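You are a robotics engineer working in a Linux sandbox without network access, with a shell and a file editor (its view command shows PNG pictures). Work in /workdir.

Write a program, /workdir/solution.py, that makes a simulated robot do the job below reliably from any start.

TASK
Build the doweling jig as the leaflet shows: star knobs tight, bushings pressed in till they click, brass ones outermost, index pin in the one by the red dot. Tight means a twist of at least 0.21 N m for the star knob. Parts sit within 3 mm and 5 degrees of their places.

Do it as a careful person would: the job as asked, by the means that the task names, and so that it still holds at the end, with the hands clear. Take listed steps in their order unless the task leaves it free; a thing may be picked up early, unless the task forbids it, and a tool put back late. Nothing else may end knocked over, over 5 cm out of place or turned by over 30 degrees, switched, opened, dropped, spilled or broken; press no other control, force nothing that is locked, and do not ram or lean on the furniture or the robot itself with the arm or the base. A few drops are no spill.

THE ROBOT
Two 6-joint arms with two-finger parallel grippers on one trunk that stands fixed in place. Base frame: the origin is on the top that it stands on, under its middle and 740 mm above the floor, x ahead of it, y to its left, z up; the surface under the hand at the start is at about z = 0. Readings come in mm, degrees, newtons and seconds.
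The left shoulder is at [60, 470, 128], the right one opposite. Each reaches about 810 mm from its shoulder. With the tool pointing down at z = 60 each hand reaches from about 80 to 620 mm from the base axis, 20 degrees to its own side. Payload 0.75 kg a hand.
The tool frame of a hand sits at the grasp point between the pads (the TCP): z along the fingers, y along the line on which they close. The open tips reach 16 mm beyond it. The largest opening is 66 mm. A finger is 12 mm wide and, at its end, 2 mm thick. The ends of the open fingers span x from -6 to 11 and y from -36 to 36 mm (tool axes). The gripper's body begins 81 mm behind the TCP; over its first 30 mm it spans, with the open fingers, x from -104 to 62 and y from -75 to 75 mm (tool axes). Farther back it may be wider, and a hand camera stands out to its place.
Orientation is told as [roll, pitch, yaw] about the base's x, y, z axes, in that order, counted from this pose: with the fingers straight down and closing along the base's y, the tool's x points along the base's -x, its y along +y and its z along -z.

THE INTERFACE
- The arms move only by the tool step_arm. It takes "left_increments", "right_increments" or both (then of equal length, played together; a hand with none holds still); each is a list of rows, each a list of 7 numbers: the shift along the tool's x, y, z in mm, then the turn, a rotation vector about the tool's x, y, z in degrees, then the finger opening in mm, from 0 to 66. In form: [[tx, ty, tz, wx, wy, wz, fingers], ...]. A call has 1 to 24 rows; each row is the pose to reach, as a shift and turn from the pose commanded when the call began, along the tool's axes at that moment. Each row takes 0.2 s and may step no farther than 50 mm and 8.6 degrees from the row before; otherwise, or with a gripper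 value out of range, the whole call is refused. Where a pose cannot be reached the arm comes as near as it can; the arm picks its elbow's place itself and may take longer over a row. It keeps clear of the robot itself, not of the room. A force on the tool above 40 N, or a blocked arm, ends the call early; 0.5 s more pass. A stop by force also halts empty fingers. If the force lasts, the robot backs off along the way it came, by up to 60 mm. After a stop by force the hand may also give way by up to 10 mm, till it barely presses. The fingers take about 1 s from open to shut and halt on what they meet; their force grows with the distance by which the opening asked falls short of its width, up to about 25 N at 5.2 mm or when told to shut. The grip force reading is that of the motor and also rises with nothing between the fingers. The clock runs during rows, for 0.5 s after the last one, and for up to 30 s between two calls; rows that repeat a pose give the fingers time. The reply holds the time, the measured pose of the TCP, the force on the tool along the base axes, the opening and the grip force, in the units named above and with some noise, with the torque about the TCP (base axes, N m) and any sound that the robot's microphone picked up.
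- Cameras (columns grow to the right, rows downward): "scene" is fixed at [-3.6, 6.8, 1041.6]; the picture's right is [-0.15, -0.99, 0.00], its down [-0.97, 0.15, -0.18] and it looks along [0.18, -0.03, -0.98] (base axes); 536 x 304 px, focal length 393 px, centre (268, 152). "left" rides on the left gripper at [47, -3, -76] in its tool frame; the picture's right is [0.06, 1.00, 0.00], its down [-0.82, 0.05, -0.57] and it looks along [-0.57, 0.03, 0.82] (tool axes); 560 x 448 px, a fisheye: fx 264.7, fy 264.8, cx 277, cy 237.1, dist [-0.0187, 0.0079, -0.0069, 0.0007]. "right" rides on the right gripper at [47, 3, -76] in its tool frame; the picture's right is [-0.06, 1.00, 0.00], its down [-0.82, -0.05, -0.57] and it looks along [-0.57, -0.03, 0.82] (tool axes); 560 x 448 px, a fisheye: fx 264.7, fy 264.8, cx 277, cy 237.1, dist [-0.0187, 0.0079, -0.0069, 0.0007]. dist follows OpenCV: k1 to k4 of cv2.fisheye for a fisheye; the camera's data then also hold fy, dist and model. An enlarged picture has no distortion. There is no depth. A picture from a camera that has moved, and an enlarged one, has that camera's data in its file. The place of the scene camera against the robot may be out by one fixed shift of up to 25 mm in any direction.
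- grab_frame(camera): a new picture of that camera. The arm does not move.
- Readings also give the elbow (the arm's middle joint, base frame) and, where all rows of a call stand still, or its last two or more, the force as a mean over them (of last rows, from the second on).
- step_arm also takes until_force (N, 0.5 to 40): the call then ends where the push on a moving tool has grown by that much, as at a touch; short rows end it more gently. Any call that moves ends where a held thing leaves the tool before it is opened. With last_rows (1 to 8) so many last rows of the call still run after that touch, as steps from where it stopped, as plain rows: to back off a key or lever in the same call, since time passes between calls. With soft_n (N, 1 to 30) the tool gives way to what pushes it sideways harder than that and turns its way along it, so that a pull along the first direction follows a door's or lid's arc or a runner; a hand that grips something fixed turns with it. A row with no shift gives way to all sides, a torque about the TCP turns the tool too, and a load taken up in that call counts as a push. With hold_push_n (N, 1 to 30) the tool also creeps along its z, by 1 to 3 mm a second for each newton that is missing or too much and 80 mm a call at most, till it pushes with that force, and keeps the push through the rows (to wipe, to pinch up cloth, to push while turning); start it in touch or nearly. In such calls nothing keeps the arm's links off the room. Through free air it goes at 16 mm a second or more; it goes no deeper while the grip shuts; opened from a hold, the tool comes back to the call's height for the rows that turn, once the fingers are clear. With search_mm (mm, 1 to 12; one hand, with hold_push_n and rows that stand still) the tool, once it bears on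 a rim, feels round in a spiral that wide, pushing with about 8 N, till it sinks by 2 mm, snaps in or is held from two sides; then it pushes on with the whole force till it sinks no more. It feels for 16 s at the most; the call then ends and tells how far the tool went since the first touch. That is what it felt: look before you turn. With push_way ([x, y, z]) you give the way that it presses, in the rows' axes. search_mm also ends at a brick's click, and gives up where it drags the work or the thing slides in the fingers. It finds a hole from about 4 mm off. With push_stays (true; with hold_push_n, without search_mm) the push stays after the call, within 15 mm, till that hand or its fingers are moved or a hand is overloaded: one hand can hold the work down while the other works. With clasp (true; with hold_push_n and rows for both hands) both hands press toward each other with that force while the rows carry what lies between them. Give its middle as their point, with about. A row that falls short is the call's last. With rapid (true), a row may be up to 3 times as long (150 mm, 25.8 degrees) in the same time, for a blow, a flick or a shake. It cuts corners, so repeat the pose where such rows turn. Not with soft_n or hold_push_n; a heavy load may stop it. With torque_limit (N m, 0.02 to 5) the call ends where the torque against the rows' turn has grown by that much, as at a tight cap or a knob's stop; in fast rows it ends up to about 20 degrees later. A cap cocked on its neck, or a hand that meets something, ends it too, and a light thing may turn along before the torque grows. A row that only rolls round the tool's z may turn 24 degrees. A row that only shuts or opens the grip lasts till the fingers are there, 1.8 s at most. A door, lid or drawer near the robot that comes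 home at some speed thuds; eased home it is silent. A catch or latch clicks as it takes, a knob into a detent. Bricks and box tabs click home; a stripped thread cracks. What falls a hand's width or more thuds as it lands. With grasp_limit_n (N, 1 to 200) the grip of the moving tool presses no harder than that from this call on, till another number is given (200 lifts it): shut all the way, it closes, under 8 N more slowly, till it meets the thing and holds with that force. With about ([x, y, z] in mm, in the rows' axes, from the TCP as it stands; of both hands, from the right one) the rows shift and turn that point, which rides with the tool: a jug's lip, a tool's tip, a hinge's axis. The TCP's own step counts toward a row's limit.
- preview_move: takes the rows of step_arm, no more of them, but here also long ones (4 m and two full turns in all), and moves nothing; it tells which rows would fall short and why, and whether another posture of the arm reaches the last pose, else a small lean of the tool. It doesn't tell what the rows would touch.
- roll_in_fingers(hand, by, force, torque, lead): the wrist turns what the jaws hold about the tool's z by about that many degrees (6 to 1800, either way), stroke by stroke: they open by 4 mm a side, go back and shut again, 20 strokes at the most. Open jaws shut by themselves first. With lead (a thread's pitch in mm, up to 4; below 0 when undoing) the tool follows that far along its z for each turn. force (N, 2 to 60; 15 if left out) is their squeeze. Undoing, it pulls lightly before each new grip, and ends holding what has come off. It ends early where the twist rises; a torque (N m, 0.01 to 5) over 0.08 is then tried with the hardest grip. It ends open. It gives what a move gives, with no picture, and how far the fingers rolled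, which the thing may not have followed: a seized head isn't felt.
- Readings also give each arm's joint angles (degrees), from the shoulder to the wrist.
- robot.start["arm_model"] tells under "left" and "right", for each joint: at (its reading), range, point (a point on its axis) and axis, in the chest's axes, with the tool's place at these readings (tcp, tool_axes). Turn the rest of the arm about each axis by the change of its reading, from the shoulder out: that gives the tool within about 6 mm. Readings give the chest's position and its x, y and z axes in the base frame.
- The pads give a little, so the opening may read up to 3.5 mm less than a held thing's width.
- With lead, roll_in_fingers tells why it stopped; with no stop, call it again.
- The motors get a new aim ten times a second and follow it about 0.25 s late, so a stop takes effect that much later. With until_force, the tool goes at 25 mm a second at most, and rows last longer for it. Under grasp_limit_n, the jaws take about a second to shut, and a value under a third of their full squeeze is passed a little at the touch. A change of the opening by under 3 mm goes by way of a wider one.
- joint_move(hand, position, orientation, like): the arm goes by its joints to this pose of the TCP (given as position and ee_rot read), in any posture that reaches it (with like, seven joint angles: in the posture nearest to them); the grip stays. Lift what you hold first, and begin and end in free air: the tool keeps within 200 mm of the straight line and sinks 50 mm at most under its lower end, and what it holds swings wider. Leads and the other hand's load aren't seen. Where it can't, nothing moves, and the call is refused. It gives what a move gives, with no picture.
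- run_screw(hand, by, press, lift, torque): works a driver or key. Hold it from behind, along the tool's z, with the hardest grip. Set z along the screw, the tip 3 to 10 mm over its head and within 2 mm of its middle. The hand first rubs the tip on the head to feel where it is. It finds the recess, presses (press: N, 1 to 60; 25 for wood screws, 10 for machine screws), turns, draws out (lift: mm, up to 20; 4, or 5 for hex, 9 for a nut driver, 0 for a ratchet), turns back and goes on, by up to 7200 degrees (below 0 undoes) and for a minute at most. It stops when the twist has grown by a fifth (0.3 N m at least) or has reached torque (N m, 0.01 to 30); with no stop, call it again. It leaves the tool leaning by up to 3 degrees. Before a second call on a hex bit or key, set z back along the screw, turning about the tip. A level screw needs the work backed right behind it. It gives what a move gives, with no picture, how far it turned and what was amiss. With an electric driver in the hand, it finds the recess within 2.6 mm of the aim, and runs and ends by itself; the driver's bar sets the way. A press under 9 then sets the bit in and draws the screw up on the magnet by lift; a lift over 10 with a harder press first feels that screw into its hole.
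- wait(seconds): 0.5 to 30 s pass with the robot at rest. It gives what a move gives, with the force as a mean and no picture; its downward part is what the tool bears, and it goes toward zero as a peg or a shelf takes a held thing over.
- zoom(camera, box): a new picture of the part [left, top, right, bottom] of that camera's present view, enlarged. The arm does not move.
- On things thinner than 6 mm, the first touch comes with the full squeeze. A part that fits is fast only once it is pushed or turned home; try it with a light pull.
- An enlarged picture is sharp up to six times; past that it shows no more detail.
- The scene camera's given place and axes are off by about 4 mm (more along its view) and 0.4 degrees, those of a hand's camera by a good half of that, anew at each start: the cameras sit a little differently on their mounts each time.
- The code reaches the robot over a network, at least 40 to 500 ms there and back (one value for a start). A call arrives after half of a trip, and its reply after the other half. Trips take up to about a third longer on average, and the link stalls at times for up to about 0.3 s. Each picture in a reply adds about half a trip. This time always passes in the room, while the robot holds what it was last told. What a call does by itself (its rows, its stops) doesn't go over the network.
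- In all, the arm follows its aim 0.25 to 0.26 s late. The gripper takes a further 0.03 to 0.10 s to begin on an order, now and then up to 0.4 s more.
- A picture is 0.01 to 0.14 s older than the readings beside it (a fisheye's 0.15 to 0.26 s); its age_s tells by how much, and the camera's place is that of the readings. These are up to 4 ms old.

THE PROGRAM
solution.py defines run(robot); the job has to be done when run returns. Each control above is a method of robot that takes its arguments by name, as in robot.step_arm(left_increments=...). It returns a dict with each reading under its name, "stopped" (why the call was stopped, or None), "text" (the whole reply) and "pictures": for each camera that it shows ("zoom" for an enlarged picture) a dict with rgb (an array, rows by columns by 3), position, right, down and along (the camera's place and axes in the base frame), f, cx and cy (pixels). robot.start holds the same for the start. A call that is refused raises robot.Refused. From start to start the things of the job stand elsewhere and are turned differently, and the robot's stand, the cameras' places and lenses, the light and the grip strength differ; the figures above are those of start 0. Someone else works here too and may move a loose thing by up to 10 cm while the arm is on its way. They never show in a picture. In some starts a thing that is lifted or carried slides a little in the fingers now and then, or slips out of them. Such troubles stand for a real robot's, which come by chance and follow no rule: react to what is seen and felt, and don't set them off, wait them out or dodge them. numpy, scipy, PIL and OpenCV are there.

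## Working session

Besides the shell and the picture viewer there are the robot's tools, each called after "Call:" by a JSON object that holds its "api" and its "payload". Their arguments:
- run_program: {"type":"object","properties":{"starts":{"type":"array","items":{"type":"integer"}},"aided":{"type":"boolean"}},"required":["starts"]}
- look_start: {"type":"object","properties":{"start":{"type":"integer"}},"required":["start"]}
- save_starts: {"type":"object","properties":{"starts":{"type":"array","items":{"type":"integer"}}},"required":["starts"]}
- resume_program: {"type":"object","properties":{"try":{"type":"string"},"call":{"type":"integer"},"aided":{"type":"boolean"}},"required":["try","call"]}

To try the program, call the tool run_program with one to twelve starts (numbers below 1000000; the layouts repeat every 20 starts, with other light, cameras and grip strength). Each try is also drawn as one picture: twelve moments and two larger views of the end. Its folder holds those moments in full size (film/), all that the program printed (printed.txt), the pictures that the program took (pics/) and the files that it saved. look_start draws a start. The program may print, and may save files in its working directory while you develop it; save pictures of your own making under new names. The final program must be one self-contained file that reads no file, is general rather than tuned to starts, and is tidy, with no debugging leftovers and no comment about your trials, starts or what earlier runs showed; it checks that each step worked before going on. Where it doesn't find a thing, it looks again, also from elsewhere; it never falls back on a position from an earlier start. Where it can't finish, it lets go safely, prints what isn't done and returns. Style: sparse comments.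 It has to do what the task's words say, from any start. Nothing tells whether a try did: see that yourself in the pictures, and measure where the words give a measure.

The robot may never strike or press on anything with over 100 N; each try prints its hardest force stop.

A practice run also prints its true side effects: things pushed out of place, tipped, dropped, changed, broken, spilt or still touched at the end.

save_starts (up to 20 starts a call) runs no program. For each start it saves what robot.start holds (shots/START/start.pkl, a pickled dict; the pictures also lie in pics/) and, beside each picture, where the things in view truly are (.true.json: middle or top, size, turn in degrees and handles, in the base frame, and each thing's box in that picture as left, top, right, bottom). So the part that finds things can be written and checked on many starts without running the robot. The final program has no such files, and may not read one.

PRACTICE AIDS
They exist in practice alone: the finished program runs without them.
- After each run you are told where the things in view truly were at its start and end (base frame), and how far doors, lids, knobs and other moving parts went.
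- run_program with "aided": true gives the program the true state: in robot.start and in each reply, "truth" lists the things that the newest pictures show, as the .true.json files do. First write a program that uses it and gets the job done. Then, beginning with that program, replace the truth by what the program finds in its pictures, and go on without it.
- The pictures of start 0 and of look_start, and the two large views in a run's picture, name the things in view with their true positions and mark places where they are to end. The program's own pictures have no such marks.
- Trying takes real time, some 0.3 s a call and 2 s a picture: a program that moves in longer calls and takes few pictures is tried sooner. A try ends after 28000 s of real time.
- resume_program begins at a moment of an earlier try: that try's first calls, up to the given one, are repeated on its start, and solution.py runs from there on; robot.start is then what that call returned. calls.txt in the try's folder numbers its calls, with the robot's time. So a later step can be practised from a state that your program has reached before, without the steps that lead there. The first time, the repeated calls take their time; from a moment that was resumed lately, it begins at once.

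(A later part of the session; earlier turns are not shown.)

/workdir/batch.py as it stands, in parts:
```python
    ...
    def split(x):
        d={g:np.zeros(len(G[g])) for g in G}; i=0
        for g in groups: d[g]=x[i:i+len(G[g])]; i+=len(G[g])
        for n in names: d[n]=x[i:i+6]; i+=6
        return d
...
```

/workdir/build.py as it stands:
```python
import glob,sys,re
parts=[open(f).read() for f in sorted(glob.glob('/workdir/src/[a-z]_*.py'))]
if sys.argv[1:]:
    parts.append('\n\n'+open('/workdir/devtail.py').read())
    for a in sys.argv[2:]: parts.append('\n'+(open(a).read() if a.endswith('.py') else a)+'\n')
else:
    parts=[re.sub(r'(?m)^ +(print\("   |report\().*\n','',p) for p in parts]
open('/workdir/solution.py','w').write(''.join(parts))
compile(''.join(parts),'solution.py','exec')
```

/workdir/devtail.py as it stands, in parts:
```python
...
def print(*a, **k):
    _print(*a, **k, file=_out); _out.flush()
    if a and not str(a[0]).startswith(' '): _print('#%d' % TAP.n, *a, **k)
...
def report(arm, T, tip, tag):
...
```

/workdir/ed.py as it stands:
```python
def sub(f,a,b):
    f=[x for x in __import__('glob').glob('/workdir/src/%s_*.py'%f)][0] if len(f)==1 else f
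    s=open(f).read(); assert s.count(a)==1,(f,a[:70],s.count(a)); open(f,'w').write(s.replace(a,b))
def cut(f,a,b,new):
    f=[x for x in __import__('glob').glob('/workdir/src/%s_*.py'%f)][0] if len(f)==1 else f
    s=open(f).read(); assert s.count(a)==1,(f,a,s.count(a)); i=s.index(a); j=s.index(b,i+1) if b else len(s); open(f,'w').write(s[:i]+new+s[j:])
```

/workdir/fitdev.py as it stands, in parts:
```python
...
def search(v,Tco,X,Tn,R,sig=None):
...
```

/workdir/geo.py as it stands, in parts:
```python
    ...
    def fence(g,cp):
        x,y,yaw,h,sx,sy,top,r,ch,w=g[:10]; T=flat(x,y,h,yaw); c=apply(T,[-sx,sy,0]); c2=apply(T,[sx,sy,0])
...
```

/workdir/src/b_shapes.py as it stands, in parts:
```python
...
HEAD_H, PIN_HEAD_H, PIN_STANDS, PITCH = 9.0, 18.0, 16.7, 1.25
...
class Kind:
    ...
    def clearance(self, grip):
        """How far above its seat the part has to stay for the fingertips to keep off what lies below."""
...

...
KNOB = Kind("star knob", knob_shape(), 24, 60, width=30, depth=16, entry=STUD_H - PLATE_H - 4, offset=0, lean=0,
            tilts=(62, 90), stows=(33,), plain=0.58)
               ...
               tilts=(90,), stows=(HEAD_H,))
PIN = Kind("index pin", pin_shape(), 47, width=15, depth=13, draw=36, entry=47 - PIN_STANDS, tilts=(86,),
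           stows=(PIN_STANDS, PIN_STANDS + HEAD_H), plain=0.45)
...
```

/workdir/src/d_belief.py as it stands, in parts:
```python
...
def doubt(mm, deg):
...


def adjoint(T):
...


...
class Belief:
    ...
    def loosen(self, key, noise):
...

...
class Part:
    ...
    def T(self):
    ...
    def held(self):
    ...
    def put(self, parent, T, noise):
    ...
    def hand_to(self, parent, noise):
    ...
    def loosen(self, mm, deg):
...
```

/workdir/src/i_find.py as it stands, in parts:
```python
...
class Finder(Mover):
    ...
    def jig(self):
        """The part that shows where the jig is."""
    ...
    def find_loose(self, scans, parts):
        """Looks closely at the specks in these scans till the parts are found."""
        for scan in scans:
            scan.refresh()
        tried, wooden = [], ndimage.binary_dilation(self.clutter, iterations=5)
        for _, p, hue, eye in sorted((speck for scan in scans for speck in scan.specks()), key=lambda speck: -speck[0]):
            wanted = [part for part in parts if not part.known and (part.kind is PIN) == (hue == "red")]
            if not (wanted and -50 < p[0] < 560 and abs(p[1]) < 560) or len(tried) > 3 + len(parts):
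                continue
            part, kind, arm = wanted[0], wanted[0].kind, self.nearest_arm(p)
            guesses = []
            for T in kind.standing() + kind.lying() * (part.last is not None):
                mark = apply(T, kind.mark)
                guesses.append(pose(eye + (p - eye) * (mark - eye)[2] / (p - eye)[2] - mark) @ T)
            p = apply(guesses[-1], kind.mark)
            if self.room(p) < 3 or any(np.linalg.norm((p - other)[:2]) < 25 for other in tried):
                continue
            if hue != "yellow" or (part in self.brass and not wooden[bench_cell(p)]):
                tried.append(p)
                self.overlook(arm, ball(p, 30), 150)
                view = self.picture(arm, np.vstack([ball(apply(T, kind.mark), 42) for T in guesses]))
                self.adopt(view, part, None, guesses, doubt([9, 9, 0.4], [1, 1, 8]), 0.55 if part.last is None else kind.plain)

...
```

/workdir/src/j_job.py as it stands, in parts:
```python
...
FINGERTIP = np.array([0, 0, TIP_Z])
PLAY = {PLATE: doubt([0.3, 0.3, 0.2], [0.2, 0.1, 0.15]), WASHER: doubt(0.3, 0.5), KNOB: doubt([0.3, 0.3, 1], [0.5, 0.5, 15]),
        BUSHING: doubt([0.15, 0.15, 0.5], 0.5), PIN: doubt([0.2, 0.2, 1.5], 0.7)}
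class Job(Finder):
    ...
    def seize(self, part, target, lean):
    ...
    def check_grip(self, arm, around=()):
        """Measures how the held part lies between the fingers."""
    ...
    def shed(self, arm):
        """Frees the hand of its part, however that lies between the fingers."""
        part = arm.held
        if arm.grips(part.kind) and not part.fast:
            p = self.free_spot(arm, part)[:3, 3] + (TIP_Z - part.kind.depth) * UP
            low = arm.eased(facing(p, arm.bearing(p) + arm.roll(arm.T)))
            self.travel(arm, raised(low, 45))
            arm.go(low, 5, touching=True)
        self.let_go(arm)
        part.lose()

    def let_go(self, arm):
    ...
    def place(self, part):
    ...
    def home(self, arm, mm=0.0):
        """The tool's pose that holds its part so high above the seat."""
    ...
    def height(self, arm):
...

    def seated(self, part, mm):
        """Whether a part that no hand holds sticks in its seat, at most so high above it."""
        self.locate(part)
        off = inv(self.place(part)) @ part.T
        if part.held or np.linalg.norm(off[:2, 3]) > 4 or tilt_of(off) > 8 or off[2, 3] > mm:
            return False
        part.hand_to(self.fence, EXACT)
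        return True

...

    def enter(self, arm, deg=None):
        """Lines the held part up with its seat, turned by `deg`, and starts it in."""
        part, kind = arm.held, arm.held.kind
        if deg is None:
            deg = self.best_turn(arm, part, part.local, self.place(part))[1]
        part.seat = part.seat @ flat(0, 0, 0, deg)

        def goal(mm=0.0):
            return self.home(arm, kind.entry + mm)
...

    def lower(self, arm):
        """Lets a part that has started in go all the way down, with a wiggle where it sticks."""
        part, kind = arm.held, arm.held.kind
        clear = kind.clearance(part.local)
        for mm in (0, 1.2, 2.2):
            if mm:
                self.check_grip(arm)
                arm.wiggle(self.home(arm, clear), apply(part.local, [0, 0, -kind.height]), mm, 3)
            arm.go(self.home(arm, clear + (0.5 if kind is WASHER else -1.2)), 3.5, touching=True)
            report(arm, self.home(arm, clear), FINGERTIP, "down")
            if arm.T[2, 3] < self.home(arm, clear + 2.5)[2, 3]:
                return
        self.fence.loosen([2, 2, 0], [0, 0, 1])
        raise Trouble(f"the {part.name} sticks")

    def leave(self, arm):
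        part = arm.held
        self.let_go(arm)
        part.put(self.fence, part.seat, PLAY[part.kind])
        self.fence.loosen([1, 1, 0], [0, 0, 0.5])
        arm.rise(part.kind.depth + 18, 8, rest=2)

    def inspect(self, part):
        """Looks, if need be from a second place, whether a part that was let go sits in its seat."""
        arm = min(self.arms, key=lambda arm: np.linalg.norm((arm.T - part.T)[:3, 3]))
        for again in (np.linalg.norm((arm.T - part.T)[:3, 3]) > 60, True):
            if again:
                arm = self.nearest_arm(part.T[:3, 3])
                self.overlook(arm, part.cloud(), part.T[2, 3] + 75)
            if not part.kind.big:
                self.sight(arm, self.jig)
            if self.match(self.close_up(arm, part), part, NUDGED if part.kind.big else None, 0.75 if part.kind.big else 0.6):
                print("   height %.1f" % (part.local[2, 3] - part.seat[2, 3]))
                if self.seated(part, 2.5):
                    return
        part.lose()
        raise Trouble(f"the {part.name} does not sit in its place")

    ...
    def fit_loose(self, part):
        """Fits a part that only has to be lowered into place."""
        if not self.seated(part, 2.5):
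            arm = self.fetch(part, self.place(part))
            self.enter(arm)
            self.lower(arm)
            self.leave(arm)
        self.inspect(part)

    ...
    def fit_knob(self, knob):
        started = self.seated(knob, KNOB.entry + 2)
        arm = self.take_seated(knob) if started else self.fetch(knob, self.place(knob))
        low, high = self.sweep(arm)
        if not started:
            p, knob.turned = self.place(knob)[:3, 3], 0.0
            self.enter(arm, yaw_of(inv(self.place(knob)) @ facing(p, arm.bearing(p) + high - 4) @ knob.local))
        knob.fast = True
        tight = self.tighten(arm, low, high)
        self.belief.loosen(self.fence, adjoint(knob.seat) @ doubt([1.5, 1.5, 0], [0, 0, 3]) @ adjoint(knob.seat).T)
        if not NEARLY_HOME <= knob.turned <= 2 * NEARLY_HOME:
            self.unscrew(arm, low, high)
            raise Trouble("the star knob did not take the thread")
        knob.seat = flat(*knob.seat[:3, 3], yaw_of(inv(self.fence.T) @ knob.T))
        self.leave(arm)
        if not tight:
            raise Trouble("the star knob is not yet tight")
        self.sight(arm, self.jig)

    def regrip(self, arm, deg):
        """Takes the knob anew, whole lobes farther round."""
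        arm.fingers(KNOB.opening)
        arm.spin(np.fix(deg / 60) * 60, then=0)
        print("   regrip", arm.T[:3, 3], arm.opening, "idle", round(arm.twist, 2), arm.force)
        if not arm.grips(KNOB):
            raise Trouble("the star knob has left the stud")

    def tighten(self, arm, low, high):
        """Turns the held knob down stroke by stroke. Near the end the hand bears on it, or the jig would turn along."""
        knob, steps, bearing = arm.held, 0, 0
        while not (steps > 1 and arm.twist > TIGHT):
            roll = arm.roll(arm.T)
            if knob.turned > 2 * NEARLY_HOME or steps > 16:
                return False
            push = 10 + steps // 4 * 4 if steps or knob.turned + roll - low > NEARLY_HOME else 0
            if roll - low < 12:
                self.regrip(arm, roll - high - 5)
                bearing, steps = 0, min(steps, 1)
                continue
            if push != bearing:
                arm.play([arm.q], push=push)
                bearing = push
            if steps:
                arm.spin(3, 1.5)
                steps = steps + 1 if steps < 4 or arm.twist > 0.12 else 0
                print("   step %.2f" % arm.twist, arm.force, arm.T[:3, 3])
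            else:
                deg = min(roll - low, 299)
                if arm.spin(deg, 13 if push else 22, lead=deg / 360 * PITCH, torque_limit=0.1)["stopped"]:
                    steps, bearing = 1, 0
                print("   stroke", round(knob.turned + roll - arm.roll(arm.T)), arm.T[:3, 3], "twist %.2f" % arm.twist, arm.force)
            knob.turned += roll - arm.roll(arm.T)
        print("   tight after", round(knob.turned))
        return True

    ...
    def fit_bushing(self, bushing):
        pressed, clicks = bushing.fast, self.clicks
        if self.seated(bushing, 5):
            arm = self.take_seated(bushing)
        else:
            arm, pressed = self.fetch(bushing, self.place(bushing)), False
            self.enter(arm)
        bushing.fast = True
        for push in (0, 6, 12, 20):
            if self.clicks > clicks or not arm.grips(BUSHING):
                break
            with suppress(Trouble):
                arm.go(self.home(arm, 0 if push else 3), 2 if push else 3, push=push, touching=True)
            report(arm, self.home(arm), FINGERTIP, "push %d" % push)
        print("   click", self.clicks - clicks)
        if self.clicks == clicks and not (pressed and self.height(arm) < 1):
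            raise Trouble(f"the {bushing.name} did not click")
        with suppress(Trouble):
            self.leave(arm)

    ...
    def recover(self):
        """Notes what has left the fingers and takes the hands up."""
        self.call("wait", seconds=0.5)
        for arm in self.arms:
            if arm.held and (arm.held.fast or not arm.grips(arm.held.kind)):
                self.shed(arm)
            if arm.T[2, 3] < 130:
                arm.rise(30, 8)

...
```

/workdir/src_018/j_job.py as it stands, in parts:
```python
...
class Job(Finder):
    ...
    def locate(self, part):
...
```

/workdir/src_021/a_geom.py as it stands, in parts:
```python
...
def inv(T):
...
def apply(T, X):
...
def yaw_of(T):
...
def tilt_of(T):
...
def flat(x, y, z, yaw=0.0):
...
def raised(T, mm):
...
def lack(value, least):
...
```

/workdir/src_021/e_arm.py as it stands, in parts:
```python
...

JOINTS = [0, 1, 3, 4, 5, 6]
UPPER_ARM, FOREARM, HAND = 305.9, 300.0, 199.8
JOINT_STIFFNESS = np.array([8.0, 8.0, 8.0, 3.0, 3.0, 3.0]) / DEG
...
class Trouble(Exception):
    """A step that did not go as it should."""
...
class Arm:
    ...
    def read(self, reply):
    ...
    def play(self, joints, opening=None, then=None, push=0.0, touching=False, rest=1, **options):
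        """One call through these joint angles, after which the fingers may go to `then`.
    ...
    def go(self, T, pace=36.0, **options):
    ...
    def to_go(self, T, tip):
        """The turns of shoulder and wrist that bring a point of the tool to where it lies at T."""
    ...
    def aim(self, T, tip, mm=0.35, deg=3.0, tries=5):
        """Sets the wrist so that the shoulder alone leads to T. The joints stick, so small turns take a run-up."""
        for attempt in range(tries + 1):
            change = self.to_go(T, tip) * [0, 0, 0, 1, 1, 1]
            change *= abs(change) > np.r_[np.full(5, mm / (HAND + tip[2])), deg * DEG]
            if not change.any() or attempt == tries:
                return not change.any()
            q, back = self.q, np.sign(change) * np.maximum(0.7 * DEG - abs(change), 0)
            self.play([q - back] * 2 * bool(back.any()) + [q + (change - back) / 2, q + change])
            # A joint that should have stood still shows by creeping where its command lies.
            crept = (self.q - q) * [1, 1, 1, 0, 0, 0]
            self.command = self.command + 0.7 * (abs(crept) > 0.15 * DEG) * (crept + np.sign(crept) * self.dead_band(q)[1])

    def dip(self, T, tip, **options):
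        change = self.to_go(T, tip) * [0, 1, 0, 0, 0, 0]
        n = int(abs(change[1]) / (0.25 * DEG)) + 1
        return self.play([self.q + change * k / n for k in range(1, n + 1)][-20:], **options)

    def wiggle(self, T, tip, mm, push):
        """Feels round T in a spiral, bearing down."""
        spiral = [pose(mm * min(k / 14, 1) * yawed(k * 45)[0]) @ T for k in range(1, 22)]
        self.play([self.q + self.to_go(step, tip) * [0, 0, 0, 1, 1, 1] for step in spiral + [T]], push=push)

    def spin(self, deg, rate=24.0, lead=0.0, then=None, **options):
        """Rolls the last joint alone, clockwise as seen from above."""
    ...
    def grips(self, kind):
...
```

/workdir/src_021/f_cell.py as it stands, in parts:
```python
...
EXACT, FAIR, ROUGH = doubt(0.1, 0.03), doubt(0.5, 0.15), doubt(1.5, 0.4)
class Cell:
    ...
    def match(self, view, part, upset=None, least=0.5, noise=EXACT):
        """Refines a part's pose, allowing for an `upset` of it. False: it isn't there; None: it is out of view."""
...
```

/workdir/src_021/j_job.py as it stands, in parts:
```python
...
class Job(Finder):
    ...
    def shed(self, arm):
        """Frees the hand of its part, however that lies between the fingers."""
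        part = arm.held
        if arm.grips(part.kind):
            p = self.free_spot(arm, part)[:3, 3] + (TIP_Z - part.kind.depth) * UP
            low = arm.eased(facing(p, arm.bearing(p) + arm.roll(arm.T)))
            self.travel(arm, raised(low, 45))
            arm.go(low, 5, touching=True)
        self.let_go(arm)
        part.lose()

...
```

View /tmp/a.png

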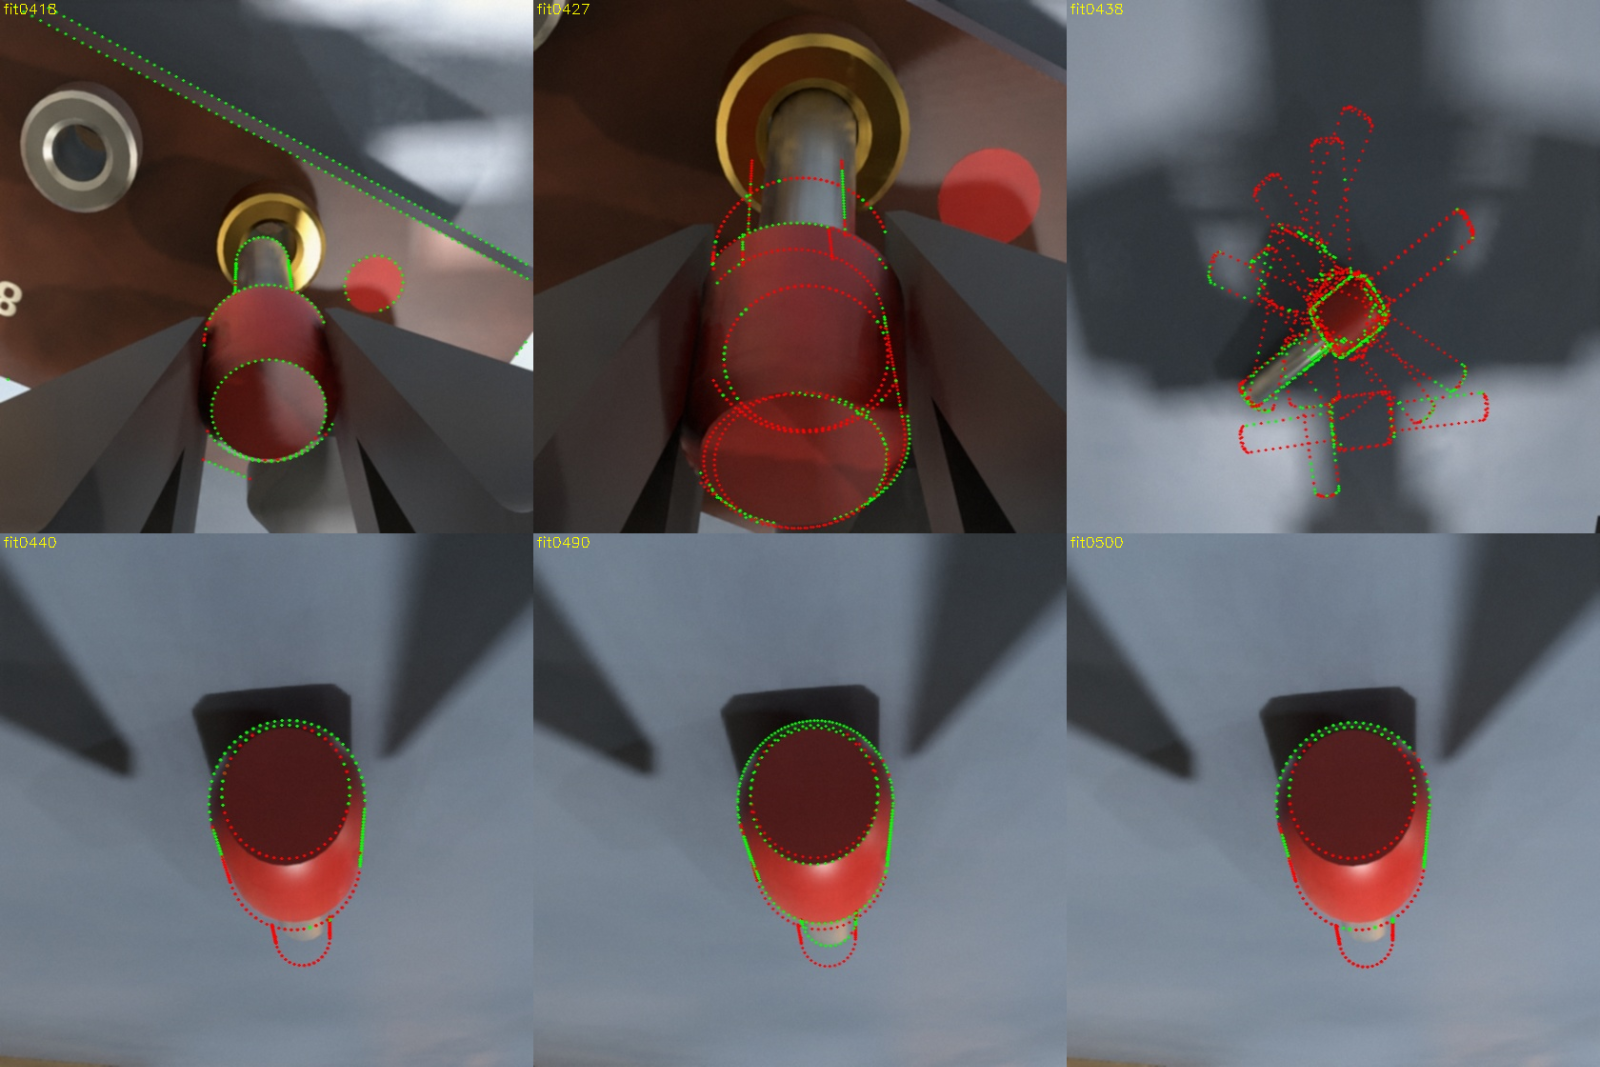

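```bash
cd /workdir; for s in 128 133 130 135 137 138; do echo == $s; grep -B7 -E "did not go in|sticks" runs/022_start$s/detail.txt | grep -E "aimed|dipped|wiggled|down|Trying" | cut -c1-150; done
```

```text
== 128
  #82 aimed [ 1.6 -1.6 16.5] [-0.9  0.4 -0.1] F [-0.2  1.2 -1.9] w 57.4
  #83 dipped [0.5 2.3 0.6] [ 1.   0.4 -0.2] F [-0.3 -0.7  8.8] w 57.4
  #84 wiggled [0.4 2.4 0.6] [ 0.8  0.3 -0.1] F [-4.3 13.2  9.3] w 57.4
  #85 wiggled [0.2 2.9 0.8] [ 0.7 -0.1  0.2] F [-1.  4. 12.] w 57.4
Trying again: the plate did not go in.
  #100 aimed [ 0.2 -0.3  8.7] [-0.6  0.1  0.1] F [-1.9  4.6 -1.5] w 57.4
  #101 dipped [-0.2  2.   0.8] [ 0.7  0.2 -0.1] F [  3.5 -10.   14.4] w 57.4
  #102 wiggled [-0.3  2.3  0.8] [ 0.6  0.2 -0.1] F [-4.  12.7  9.3] w 57.4
  #103 wiggled [-0.4  2.2  0.7] [0.4 0.1 0.1] F [-2.8  8.5 10.1] w 57.4
Trying again: the plate did not go in.
  #465 wiggled [ 0.3 -4.3 -6.7] [-0.9  1.7  0.1] F [-0.5 -2.4  0.3] w 13.7
  #466 down [-1.7  6.9 13.4] [ 1.1 -1.9  0. ] F [-0.4  2.5 29. ] w 13.7
  #469 down [-3.8 10.6 21.2] [ 1.6 -2.6 -0.8] F [-1.   3.1 25.7] w 13.7
  #472 down [-0.4  3.5  3.7] [ 0.3 -0.4  0.1] F [ 1.2  2.2 11. ] w 11.4
Trying again: the index pin sticks.
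== 133
  #79 aimed [-0.  -1.   5.8] [-0.5 -0.1 -0.1] F [-3.  10.8 -6.5] w 57.6
  #80 dipped [-0.4  0.1 -0.2] [ 0.2 -0.  -0.1] F [  2.8 -10.6  12.6] w 57.6
  #81 wiggled [-1.1  2.  -0.4] [ 0.7  0.1 -0.1] F [-1.6  2.9 11.5] w 57.6
  #82 wiggled [-1.2  2.1 -0.5] [0.5 0.2 0.1] F [-1.1  3.8 10.7] w 57.6
Trying again: the plate did not go in.
  #97 aimed [-0.3 -0.8  6. ] [-0.9  0.   0.1] F [ 0.4 -2.2 -3.5] w 57.6
  #98 dipped [-0.6 -0.5 -0. ] [-0.2 -0.   0.1] F [-4.7 17.7  1.5] w 57.6
  #99 wiggled [-0.8  0.8 -0.2] [0.2 0.1 0. ] F [0.  1.7 7.5] w 57.6
  #100 wiggled [-0.6  0.7 -0.4] [0.3 0.1 0.1] F [-0.7  2.8  9.3] w 57.6
Trying again: the plate did not go in.
== 130
  #426 aimed [1.4 0.6 7.3] [ 0.9 -0.6  0.1] F [ 0.4  3.4 -0.2] w 13.5
  #427 dipped [ 1.4 -0.2 -0.1] [0.1 0.3 0.2] F [-2.2 -9.8  6.7] w 13.5
  #428 wiggled [ 1.6 -0.2 -0.3] [-0.1  0.1  0.1] F [0.1 0.2 5.6] w 13.5
  #429 wiggled [ 1.5 -1.1 -1.1] [-0.3  0.2  0.3] F [0.8 5.2 6.7] w 13.5
Trying again: the index pin did not go in.
== 135
  #290 aimed [-0.5  1.5  7.6] [ 0.  -1.1 -0.9] F [ 0.6  1.5 -0.5] w 14.9
  #291 dipped [-2.   0.9  0.7] [ 0.1 -0.2 -0.9] F [-0.4 -1.7 11.5] w 14.9
  #292 wiggled [-1.5  0.2  0.4] [ 0.6 -0.2 -0. ] F [-0.9 -0.3  5.3] w 14.9
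  #293 wiggled [-1.6  0.8  0.3] [ 0.9 -0.5 -0.2] F [-0.4  1.7  9.4] w 14.9
Trying again: the steel bushing did not go in.
== 137
  #352 aimed [1.9 0.3 6.9] [ 0.1 -0.7 -0.1] F [ 4.9 10.6  1. ] w 15.1
  #353 dipped [ 2.1 -1.3  0.5] [ 0.2  0.2 -0.1] F [ -5.6 -12.    5.6] w 15.1
  #354 wiggled [ 1.6 -1.3  0.3] [-0.4  0.3  0.3] F [1.4 2.  7.3] w 14.9
  #355 wiggled [ 1.1 -1.6  0.1] [-1.   0.5  0.1] F [ 0.9 -0.2  6.7] w 14.9
Trying again: the steel bushing did not go in.
== 138
  #123 dipped [ 0.7 -1.5 -0.8] [-0.4 -0.4 -0.2] F [-1.4  8.6  2.7] w 21.4
  #124 wiggled [ 0.2  1.6 -7.2] [-0.3  0.8  0.3] F [-1.4 11.3 -0.1] w 21.4
  #125 down [ 0.4 -1.8  3.4] [-0.  -0.3 -0.3] F [  2.8 -28.    0.3] w 21.4
  #128 down [ 0.6 -2.   4.2] [-0.  -0.6 -0.2] F [  1.9 -27.6  -0.6] w 21.4
  #131 down [ 1.1 -2.3  3. ] [ 0.1 -0.3 -0.1] F [  3.6 -24.8  -1.2] w 21.4
Trying again: the washer sticks.
```

```bash
cd /workdir; cat > st.py <<'EOF'
import sys,glob,re,numpy as np
rows=[]
for r in sys.argv[1:]:
  for d in sorted(glob.glob(f'runs/{r}_start*')):
    name=None
    for s in re.split(r'(?=  #\d+ aimed)',open(d+'/detail.txt').read()):
        m=re.match(r'  #(\d+) aimed \[(.*?)\]',s)
        if m:
            a=np.array(m[2].split(),float); dp=np.array(re.search(r'dipped \[(.*?)\]',s)[1].split(),float)
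            head=s.split(' == step')[0]
            rows.append((d[-3:],m[1],name,np.linalg.norm(a[:2]),np.linalg.norm(dp[:2]),dp[2],head.count('wiggled'),'FAIL' if re.search('did not go in|sticks',head) else ''))
        g=re.findall(r'match (.*?) ok .*grip',s)
        if g: name=g[-1].split()[-1]
for k in ('plate','washer','knob','bushing','pin'):
    R=[r for r in rows if r[2]==k]
    print(k,len(R),'aim err med %.1f 90%% %.1f'%tuple(np.percentile([r[3] for r in R],[50,90])),'dip err med %.1f 90%% %.1f'%tuple(np.percentile([r[4] for r in R],[50,90])),'wiggled',sum(r[6]>0 for r in R),'fail',sum(bool(r[7]) for r in R))
    print('   ',[(r[0],r[1],round(r[3],1),round(r[4],1),r[6],r[7]) for r in R if r[6] or r[7]].__repr__().replace('np.float64','').replace("'",'').replace('(','').replace('),',' |').replace(')',''))
EOF
python st.py 022
```

```text
plate 12 aim err med 1.1 90% 1.8 dip err med 0.9 90% 2.0 wiggled 5 fail 4
    [128, 82, 2.3 | 2.4 | 2, FAIL | 128, 100, 0.4 | 2.0 | 2, FAIL | 133, 79, 1.0 | 0.4 | 2, FAIL | 133, 97, 0.9 | 0.8 | 2, FAIL | 138, 80, 1.2 | 1.6 | 1, ]
washer 17 aim err med 1.3 90% 1.9 dip err med 0.9 90% 1.6 wiggled 3 fail 1
    [124, 105, 1.4 | 1.1 | 1,  | 128, 166, 1.7 | 1.6 | 1,  | 138, 122, 0.9 | 1.7 | 1, FAIL]
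knob 16 aim err med 1.0 90% 1.7 dip err med 0.6 90% 1.2 wiggled 0 fail 0
    []
bushing 38 aim err med 1.0 90% 2.0 dip err med 0.8 90% 2.0 wiggled 16 fail 2
    [123, 264, 2.1 | 1.9 | 1,  | 123, 360, 1.1 | 1.9 | 2,  | 123, 386, 3.0 | 2.6 | 2,  | 128, 348, 0.6 | 1.1 | 1,  | 128, 368, 1.4 | 0.2 | 1,  | 128, 409, 1.0 | 1.0 | 1,  | 128, 437, 2.9 | 1.3 | 1,  | 130, 302, 2.3 | 1.6 | 1,  | 130, 322, 0.6 | 0.3 | 1,  | 130, 343, 1.4 | 0.3 | 1,  | 135, 290, 1.6 | 2.2 | 2, FAIL | 135, 330, 1.9 | 1.6 | 1,  | 135, 404, 0.6 | 0.5 | 1,  | 135, 427, 1.2 | 0.5 | 1,  | 137, 277, 0.2 | 1.4 | 1,  | 137, 352, 1.9 | 2.5 | 2, FAIL]
pin 7 aim err med 1.5 90% 2.1 dip err med 1.3 90% 2.0 wiggled 5 fail 2
    [124, 423, 1.1 | 1.9 | 1,  | 128, 463, 1.5 | 2.0 | 1, FAIL | 130, 426, 1.5 | 1.4 | 2, FAIL | 130, 440, 2.4 | 0.9 | 1,  | 135, 455, 0.4 | 0.6 | 1, ]
```

```bash
cd /workdir; cat > e3.py <<'EOF'
from ed import *
sub('b','draw=36, entry=47 - PIN_STANDS, tilts=(86,)','draw=36, entry=47 - PIN_STANDS, tilts=(90,)')
sub('i','doubt([9, 9, 0.4], [1, 1, 8]), 0.55 if','doubt([9, 9, 0.5], [2.5, 2.5, 8]), 0.55 if')
cut('j','    def seated(self','    def enter(self','''    def seated(self, part, aside, above):
        """Whether a part that no hand holds sticks in its seat, give or take so many millimetres."""
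        self.locate(part)
        off = inv(self.place(part)) @ part.T
        if part.held or np.linalg.norm(off[:2, 3]) > aside or off[2, 3] > above or tilt_of(off) > 2 * aside:
            return False
        part.hand_to(self.fence, EXACT)
        return True

    def turn_seat(self, part):
        if not part.kind.big:
            part.seat = flat(*part.seat[:3, 3], yaw_of(inv(self.fence.T) @ part.T))

    def take_seated(self, part):
        """Takes hold of a part that must not be pulled, as it could lift the jig."""
        arm, part.fast = self.seize(part, self.place(part), part.kind.lean), True
        self.turn_seat(part)
        return arm

''')
cut('j','    def lower(self','    def inspect(self','''    def lower(self, arm):
        """Lowers a part that has started in, with a wiggle where it sticks. A small one slides the last bit by itself."""
        part, kind = arm.held, arm.held.kind
        foot, low = apply(part.local, [0, 0, -kind.height]), kind.clearance(part.local)
        low = low if kind.big else max(low + 0.5, kind.entry - 8)
        for mm in (0, 1.2, 2.2):
            if mm:
                self.check_grip(arm)
                arm.wiggle(self.home(arm, low), foot, mm, 3)
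            if kind.big:
                arm.go(self.home(arm, low - 1.2), 3.5, touching=True)
            else:
                arm.dip(self.home(arm, low), foot, touching=True)
            report(arm, self.home(arm, low), foot, "down")
            if self.height(arm) < low + (2.5 if kind.big else 3.5):
                return
        self.fence.loosen([2, 2, 0], [0, 0, 1])
        raise Trouble(f"the {part.name} sticks")

    def leave(self, arm, mm=0.0):
        """Lets a part go in its seat, which it may still be `mm` short of."""
        part = arm.held
        self.turn_seat(part)
        self.let_go(arm)
        part.put(self.fence, raised(part.seat, mm / 2), PLAY[part.kind] + doubt([0, 0, mm / 2], 0))
        self.fence.loosen([1, 1, 0], [0, 0, 0.5])
        arm.rise(max(part.kind.depth + 18, 48 - arm.T[2, 3] + self.jig.T[2, 3]), 8, rest=2)

''')
sub('j','''        arm.rise(max(part.kind.depth + 18, 48 - arm.T[2, 3] + self.jig.T[2, 3]), 8, rest=2)''','''        arm.rise(part.kind.depth + 18 - 20 * (part.kind is PIN), 8, rest=2)''')
sub('j','''                if self.seated(part, 2.5):''','''                if self.seated(part, 4, 2.5):''')
sub('j','''        if not self.seated(part, 2.5):''','''        if not self.seated(part, 4, 2.5):''')
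sub('j','self.seated(knob, KNOB.entry + 2)','self.seated(knob, 12, KNOB.entry + 7)')
sub('j','self.seated(bushing, 5)','self.seated(bushing, 8, 7)')
sub('j','''        knob.seat = flat(*knob.seat[:3, 3], yaw_of(inv(self.fence.T) @ knob.T))
''','')
sub('j','''        self.belief.loosen(self.fence, adjoint(knob.seat) @ doubt([1.5, 1.5, 0], [0, 0, 3]) @ adjoint(knob.seat).T)
''','')
sub('j','''        knob.fast = True
''','''        knob.fast = True
        self.belief.loosen(self.fence, adjoint(knob.seat) @ doubt([1.5, 1.5, 0], [0, 0, 3]) @ adjoint(knob.seat).T)
''')
cut('j','    def regrip(self','    def tighten(self','''    def regrip(self, arm, deg):
        """Takes the knob anew, whole lobes farther round and at the height that its thread has led it to."""
        knob = arm.held
        rise = lack(knob.turned / 360 * PITCH, KNOB.entry - 0.5) - self.height(arm)
        arm.play([arm.q + arm.to_go(raised(arm.T, rise), FINGERTIP) * SHOULDER], then=KNOB.opening, touching=True, rest=2)
        arm.spin(np.fix(deg / 60) * 60, then=0)
        print("   regrip", arm.T[:3, 3], "rise %.1f" % rise, arm.opening, "idle", round(arm.twist, 2), arm.force)
        if not arm.grips(KNOB):
            raise Trouble("the fingers have lost the star knob")

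''')
sub('e','''JOINTS = [0, 1, 3, 4, 5, 6]
''','''JOINTS, SHOULDER, WRIST = [0, 1, 3, 4, 5, 6], np.array([0, 1, 0, 0, 0, 0]), np.array([0, 0, 0, 1, 1, 1])
''')
sub('e','change = self.to_go(T, tip) * [0, 0, 0, 1, 1, 1]','change = self.to_go(T, tip) * WRIST')
sub('e','self.to_go(step, tip) * [0, 0, 0, 1, 1, 1]','self.to_go(step, tip) * WRIST')
sub('e','self.to_go(T, tip) * [0, 1, 0, 0, 0, 0]','self.to_go(T, tip) * SHOULDER')
sub('e','(self.q - q) * [1, 1, 1, 0, 0, 0]','(self.q - q) * (1 - WRIST)')
sub('j','''            if arm.held and (arm.held.fast or not arm.grips(arm.held.kind)):
                self.shed(arm)
''','''            if arm.held and arm.held.fast:
                self.leave(arm, 6)
            if arm.held and not arm.grips(arm.held.kind):
                self.shed(arm)
''')
sub('j','if arm.grips(part.kind) and not part.fast:','if arm.grips(part.kind):')
sub('j','''        pressed, clicks = bushing.fast, self.clicks
''','''        pressed, clicks = bushing.fast, self.clicks
''')
EOF
python e3.py; grep -n "def leave" -A9 src/j_job.py
```

```text
268:    def leave(self, arm, mm=0.0):
269-        """Lets a part go in its seat, which it may still be `mm` short of."""
270-        part = arm.held
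271-        self.turn_seat(part)
272-        self.let_go(arm)
273-        part.put(self.fence, raised(part.seat, mm / 2), PLAY[part.kind] + doubt([0, 0, mm / 2], 0))
274-        self.fence.loosen([1, 1, 0], [0, 0, 0.5])
275-        arm.rise(part.kind.depth + 18 - 20 * (part.kind is PIN), 8, rest=2)
276-
277-    def inspect(self, part):
```

```bash
cd /workdir; python - <<'EOF'
from ed import *
sub('j','arm.rise(part.kind.depth + 18 - 20 * (part.kind is PIN), 8, rest=2)','arm.rise(part.kind.depth + 18, 8, rest=2)')
EOF
sed -i 's/        if tb.get_type()==.function.*$/        pass/' lint.py; python build.py && python lint.py; python build.py dev
```

```text
unused def force
unused def __matmul__
1974 lines, longest 131
```

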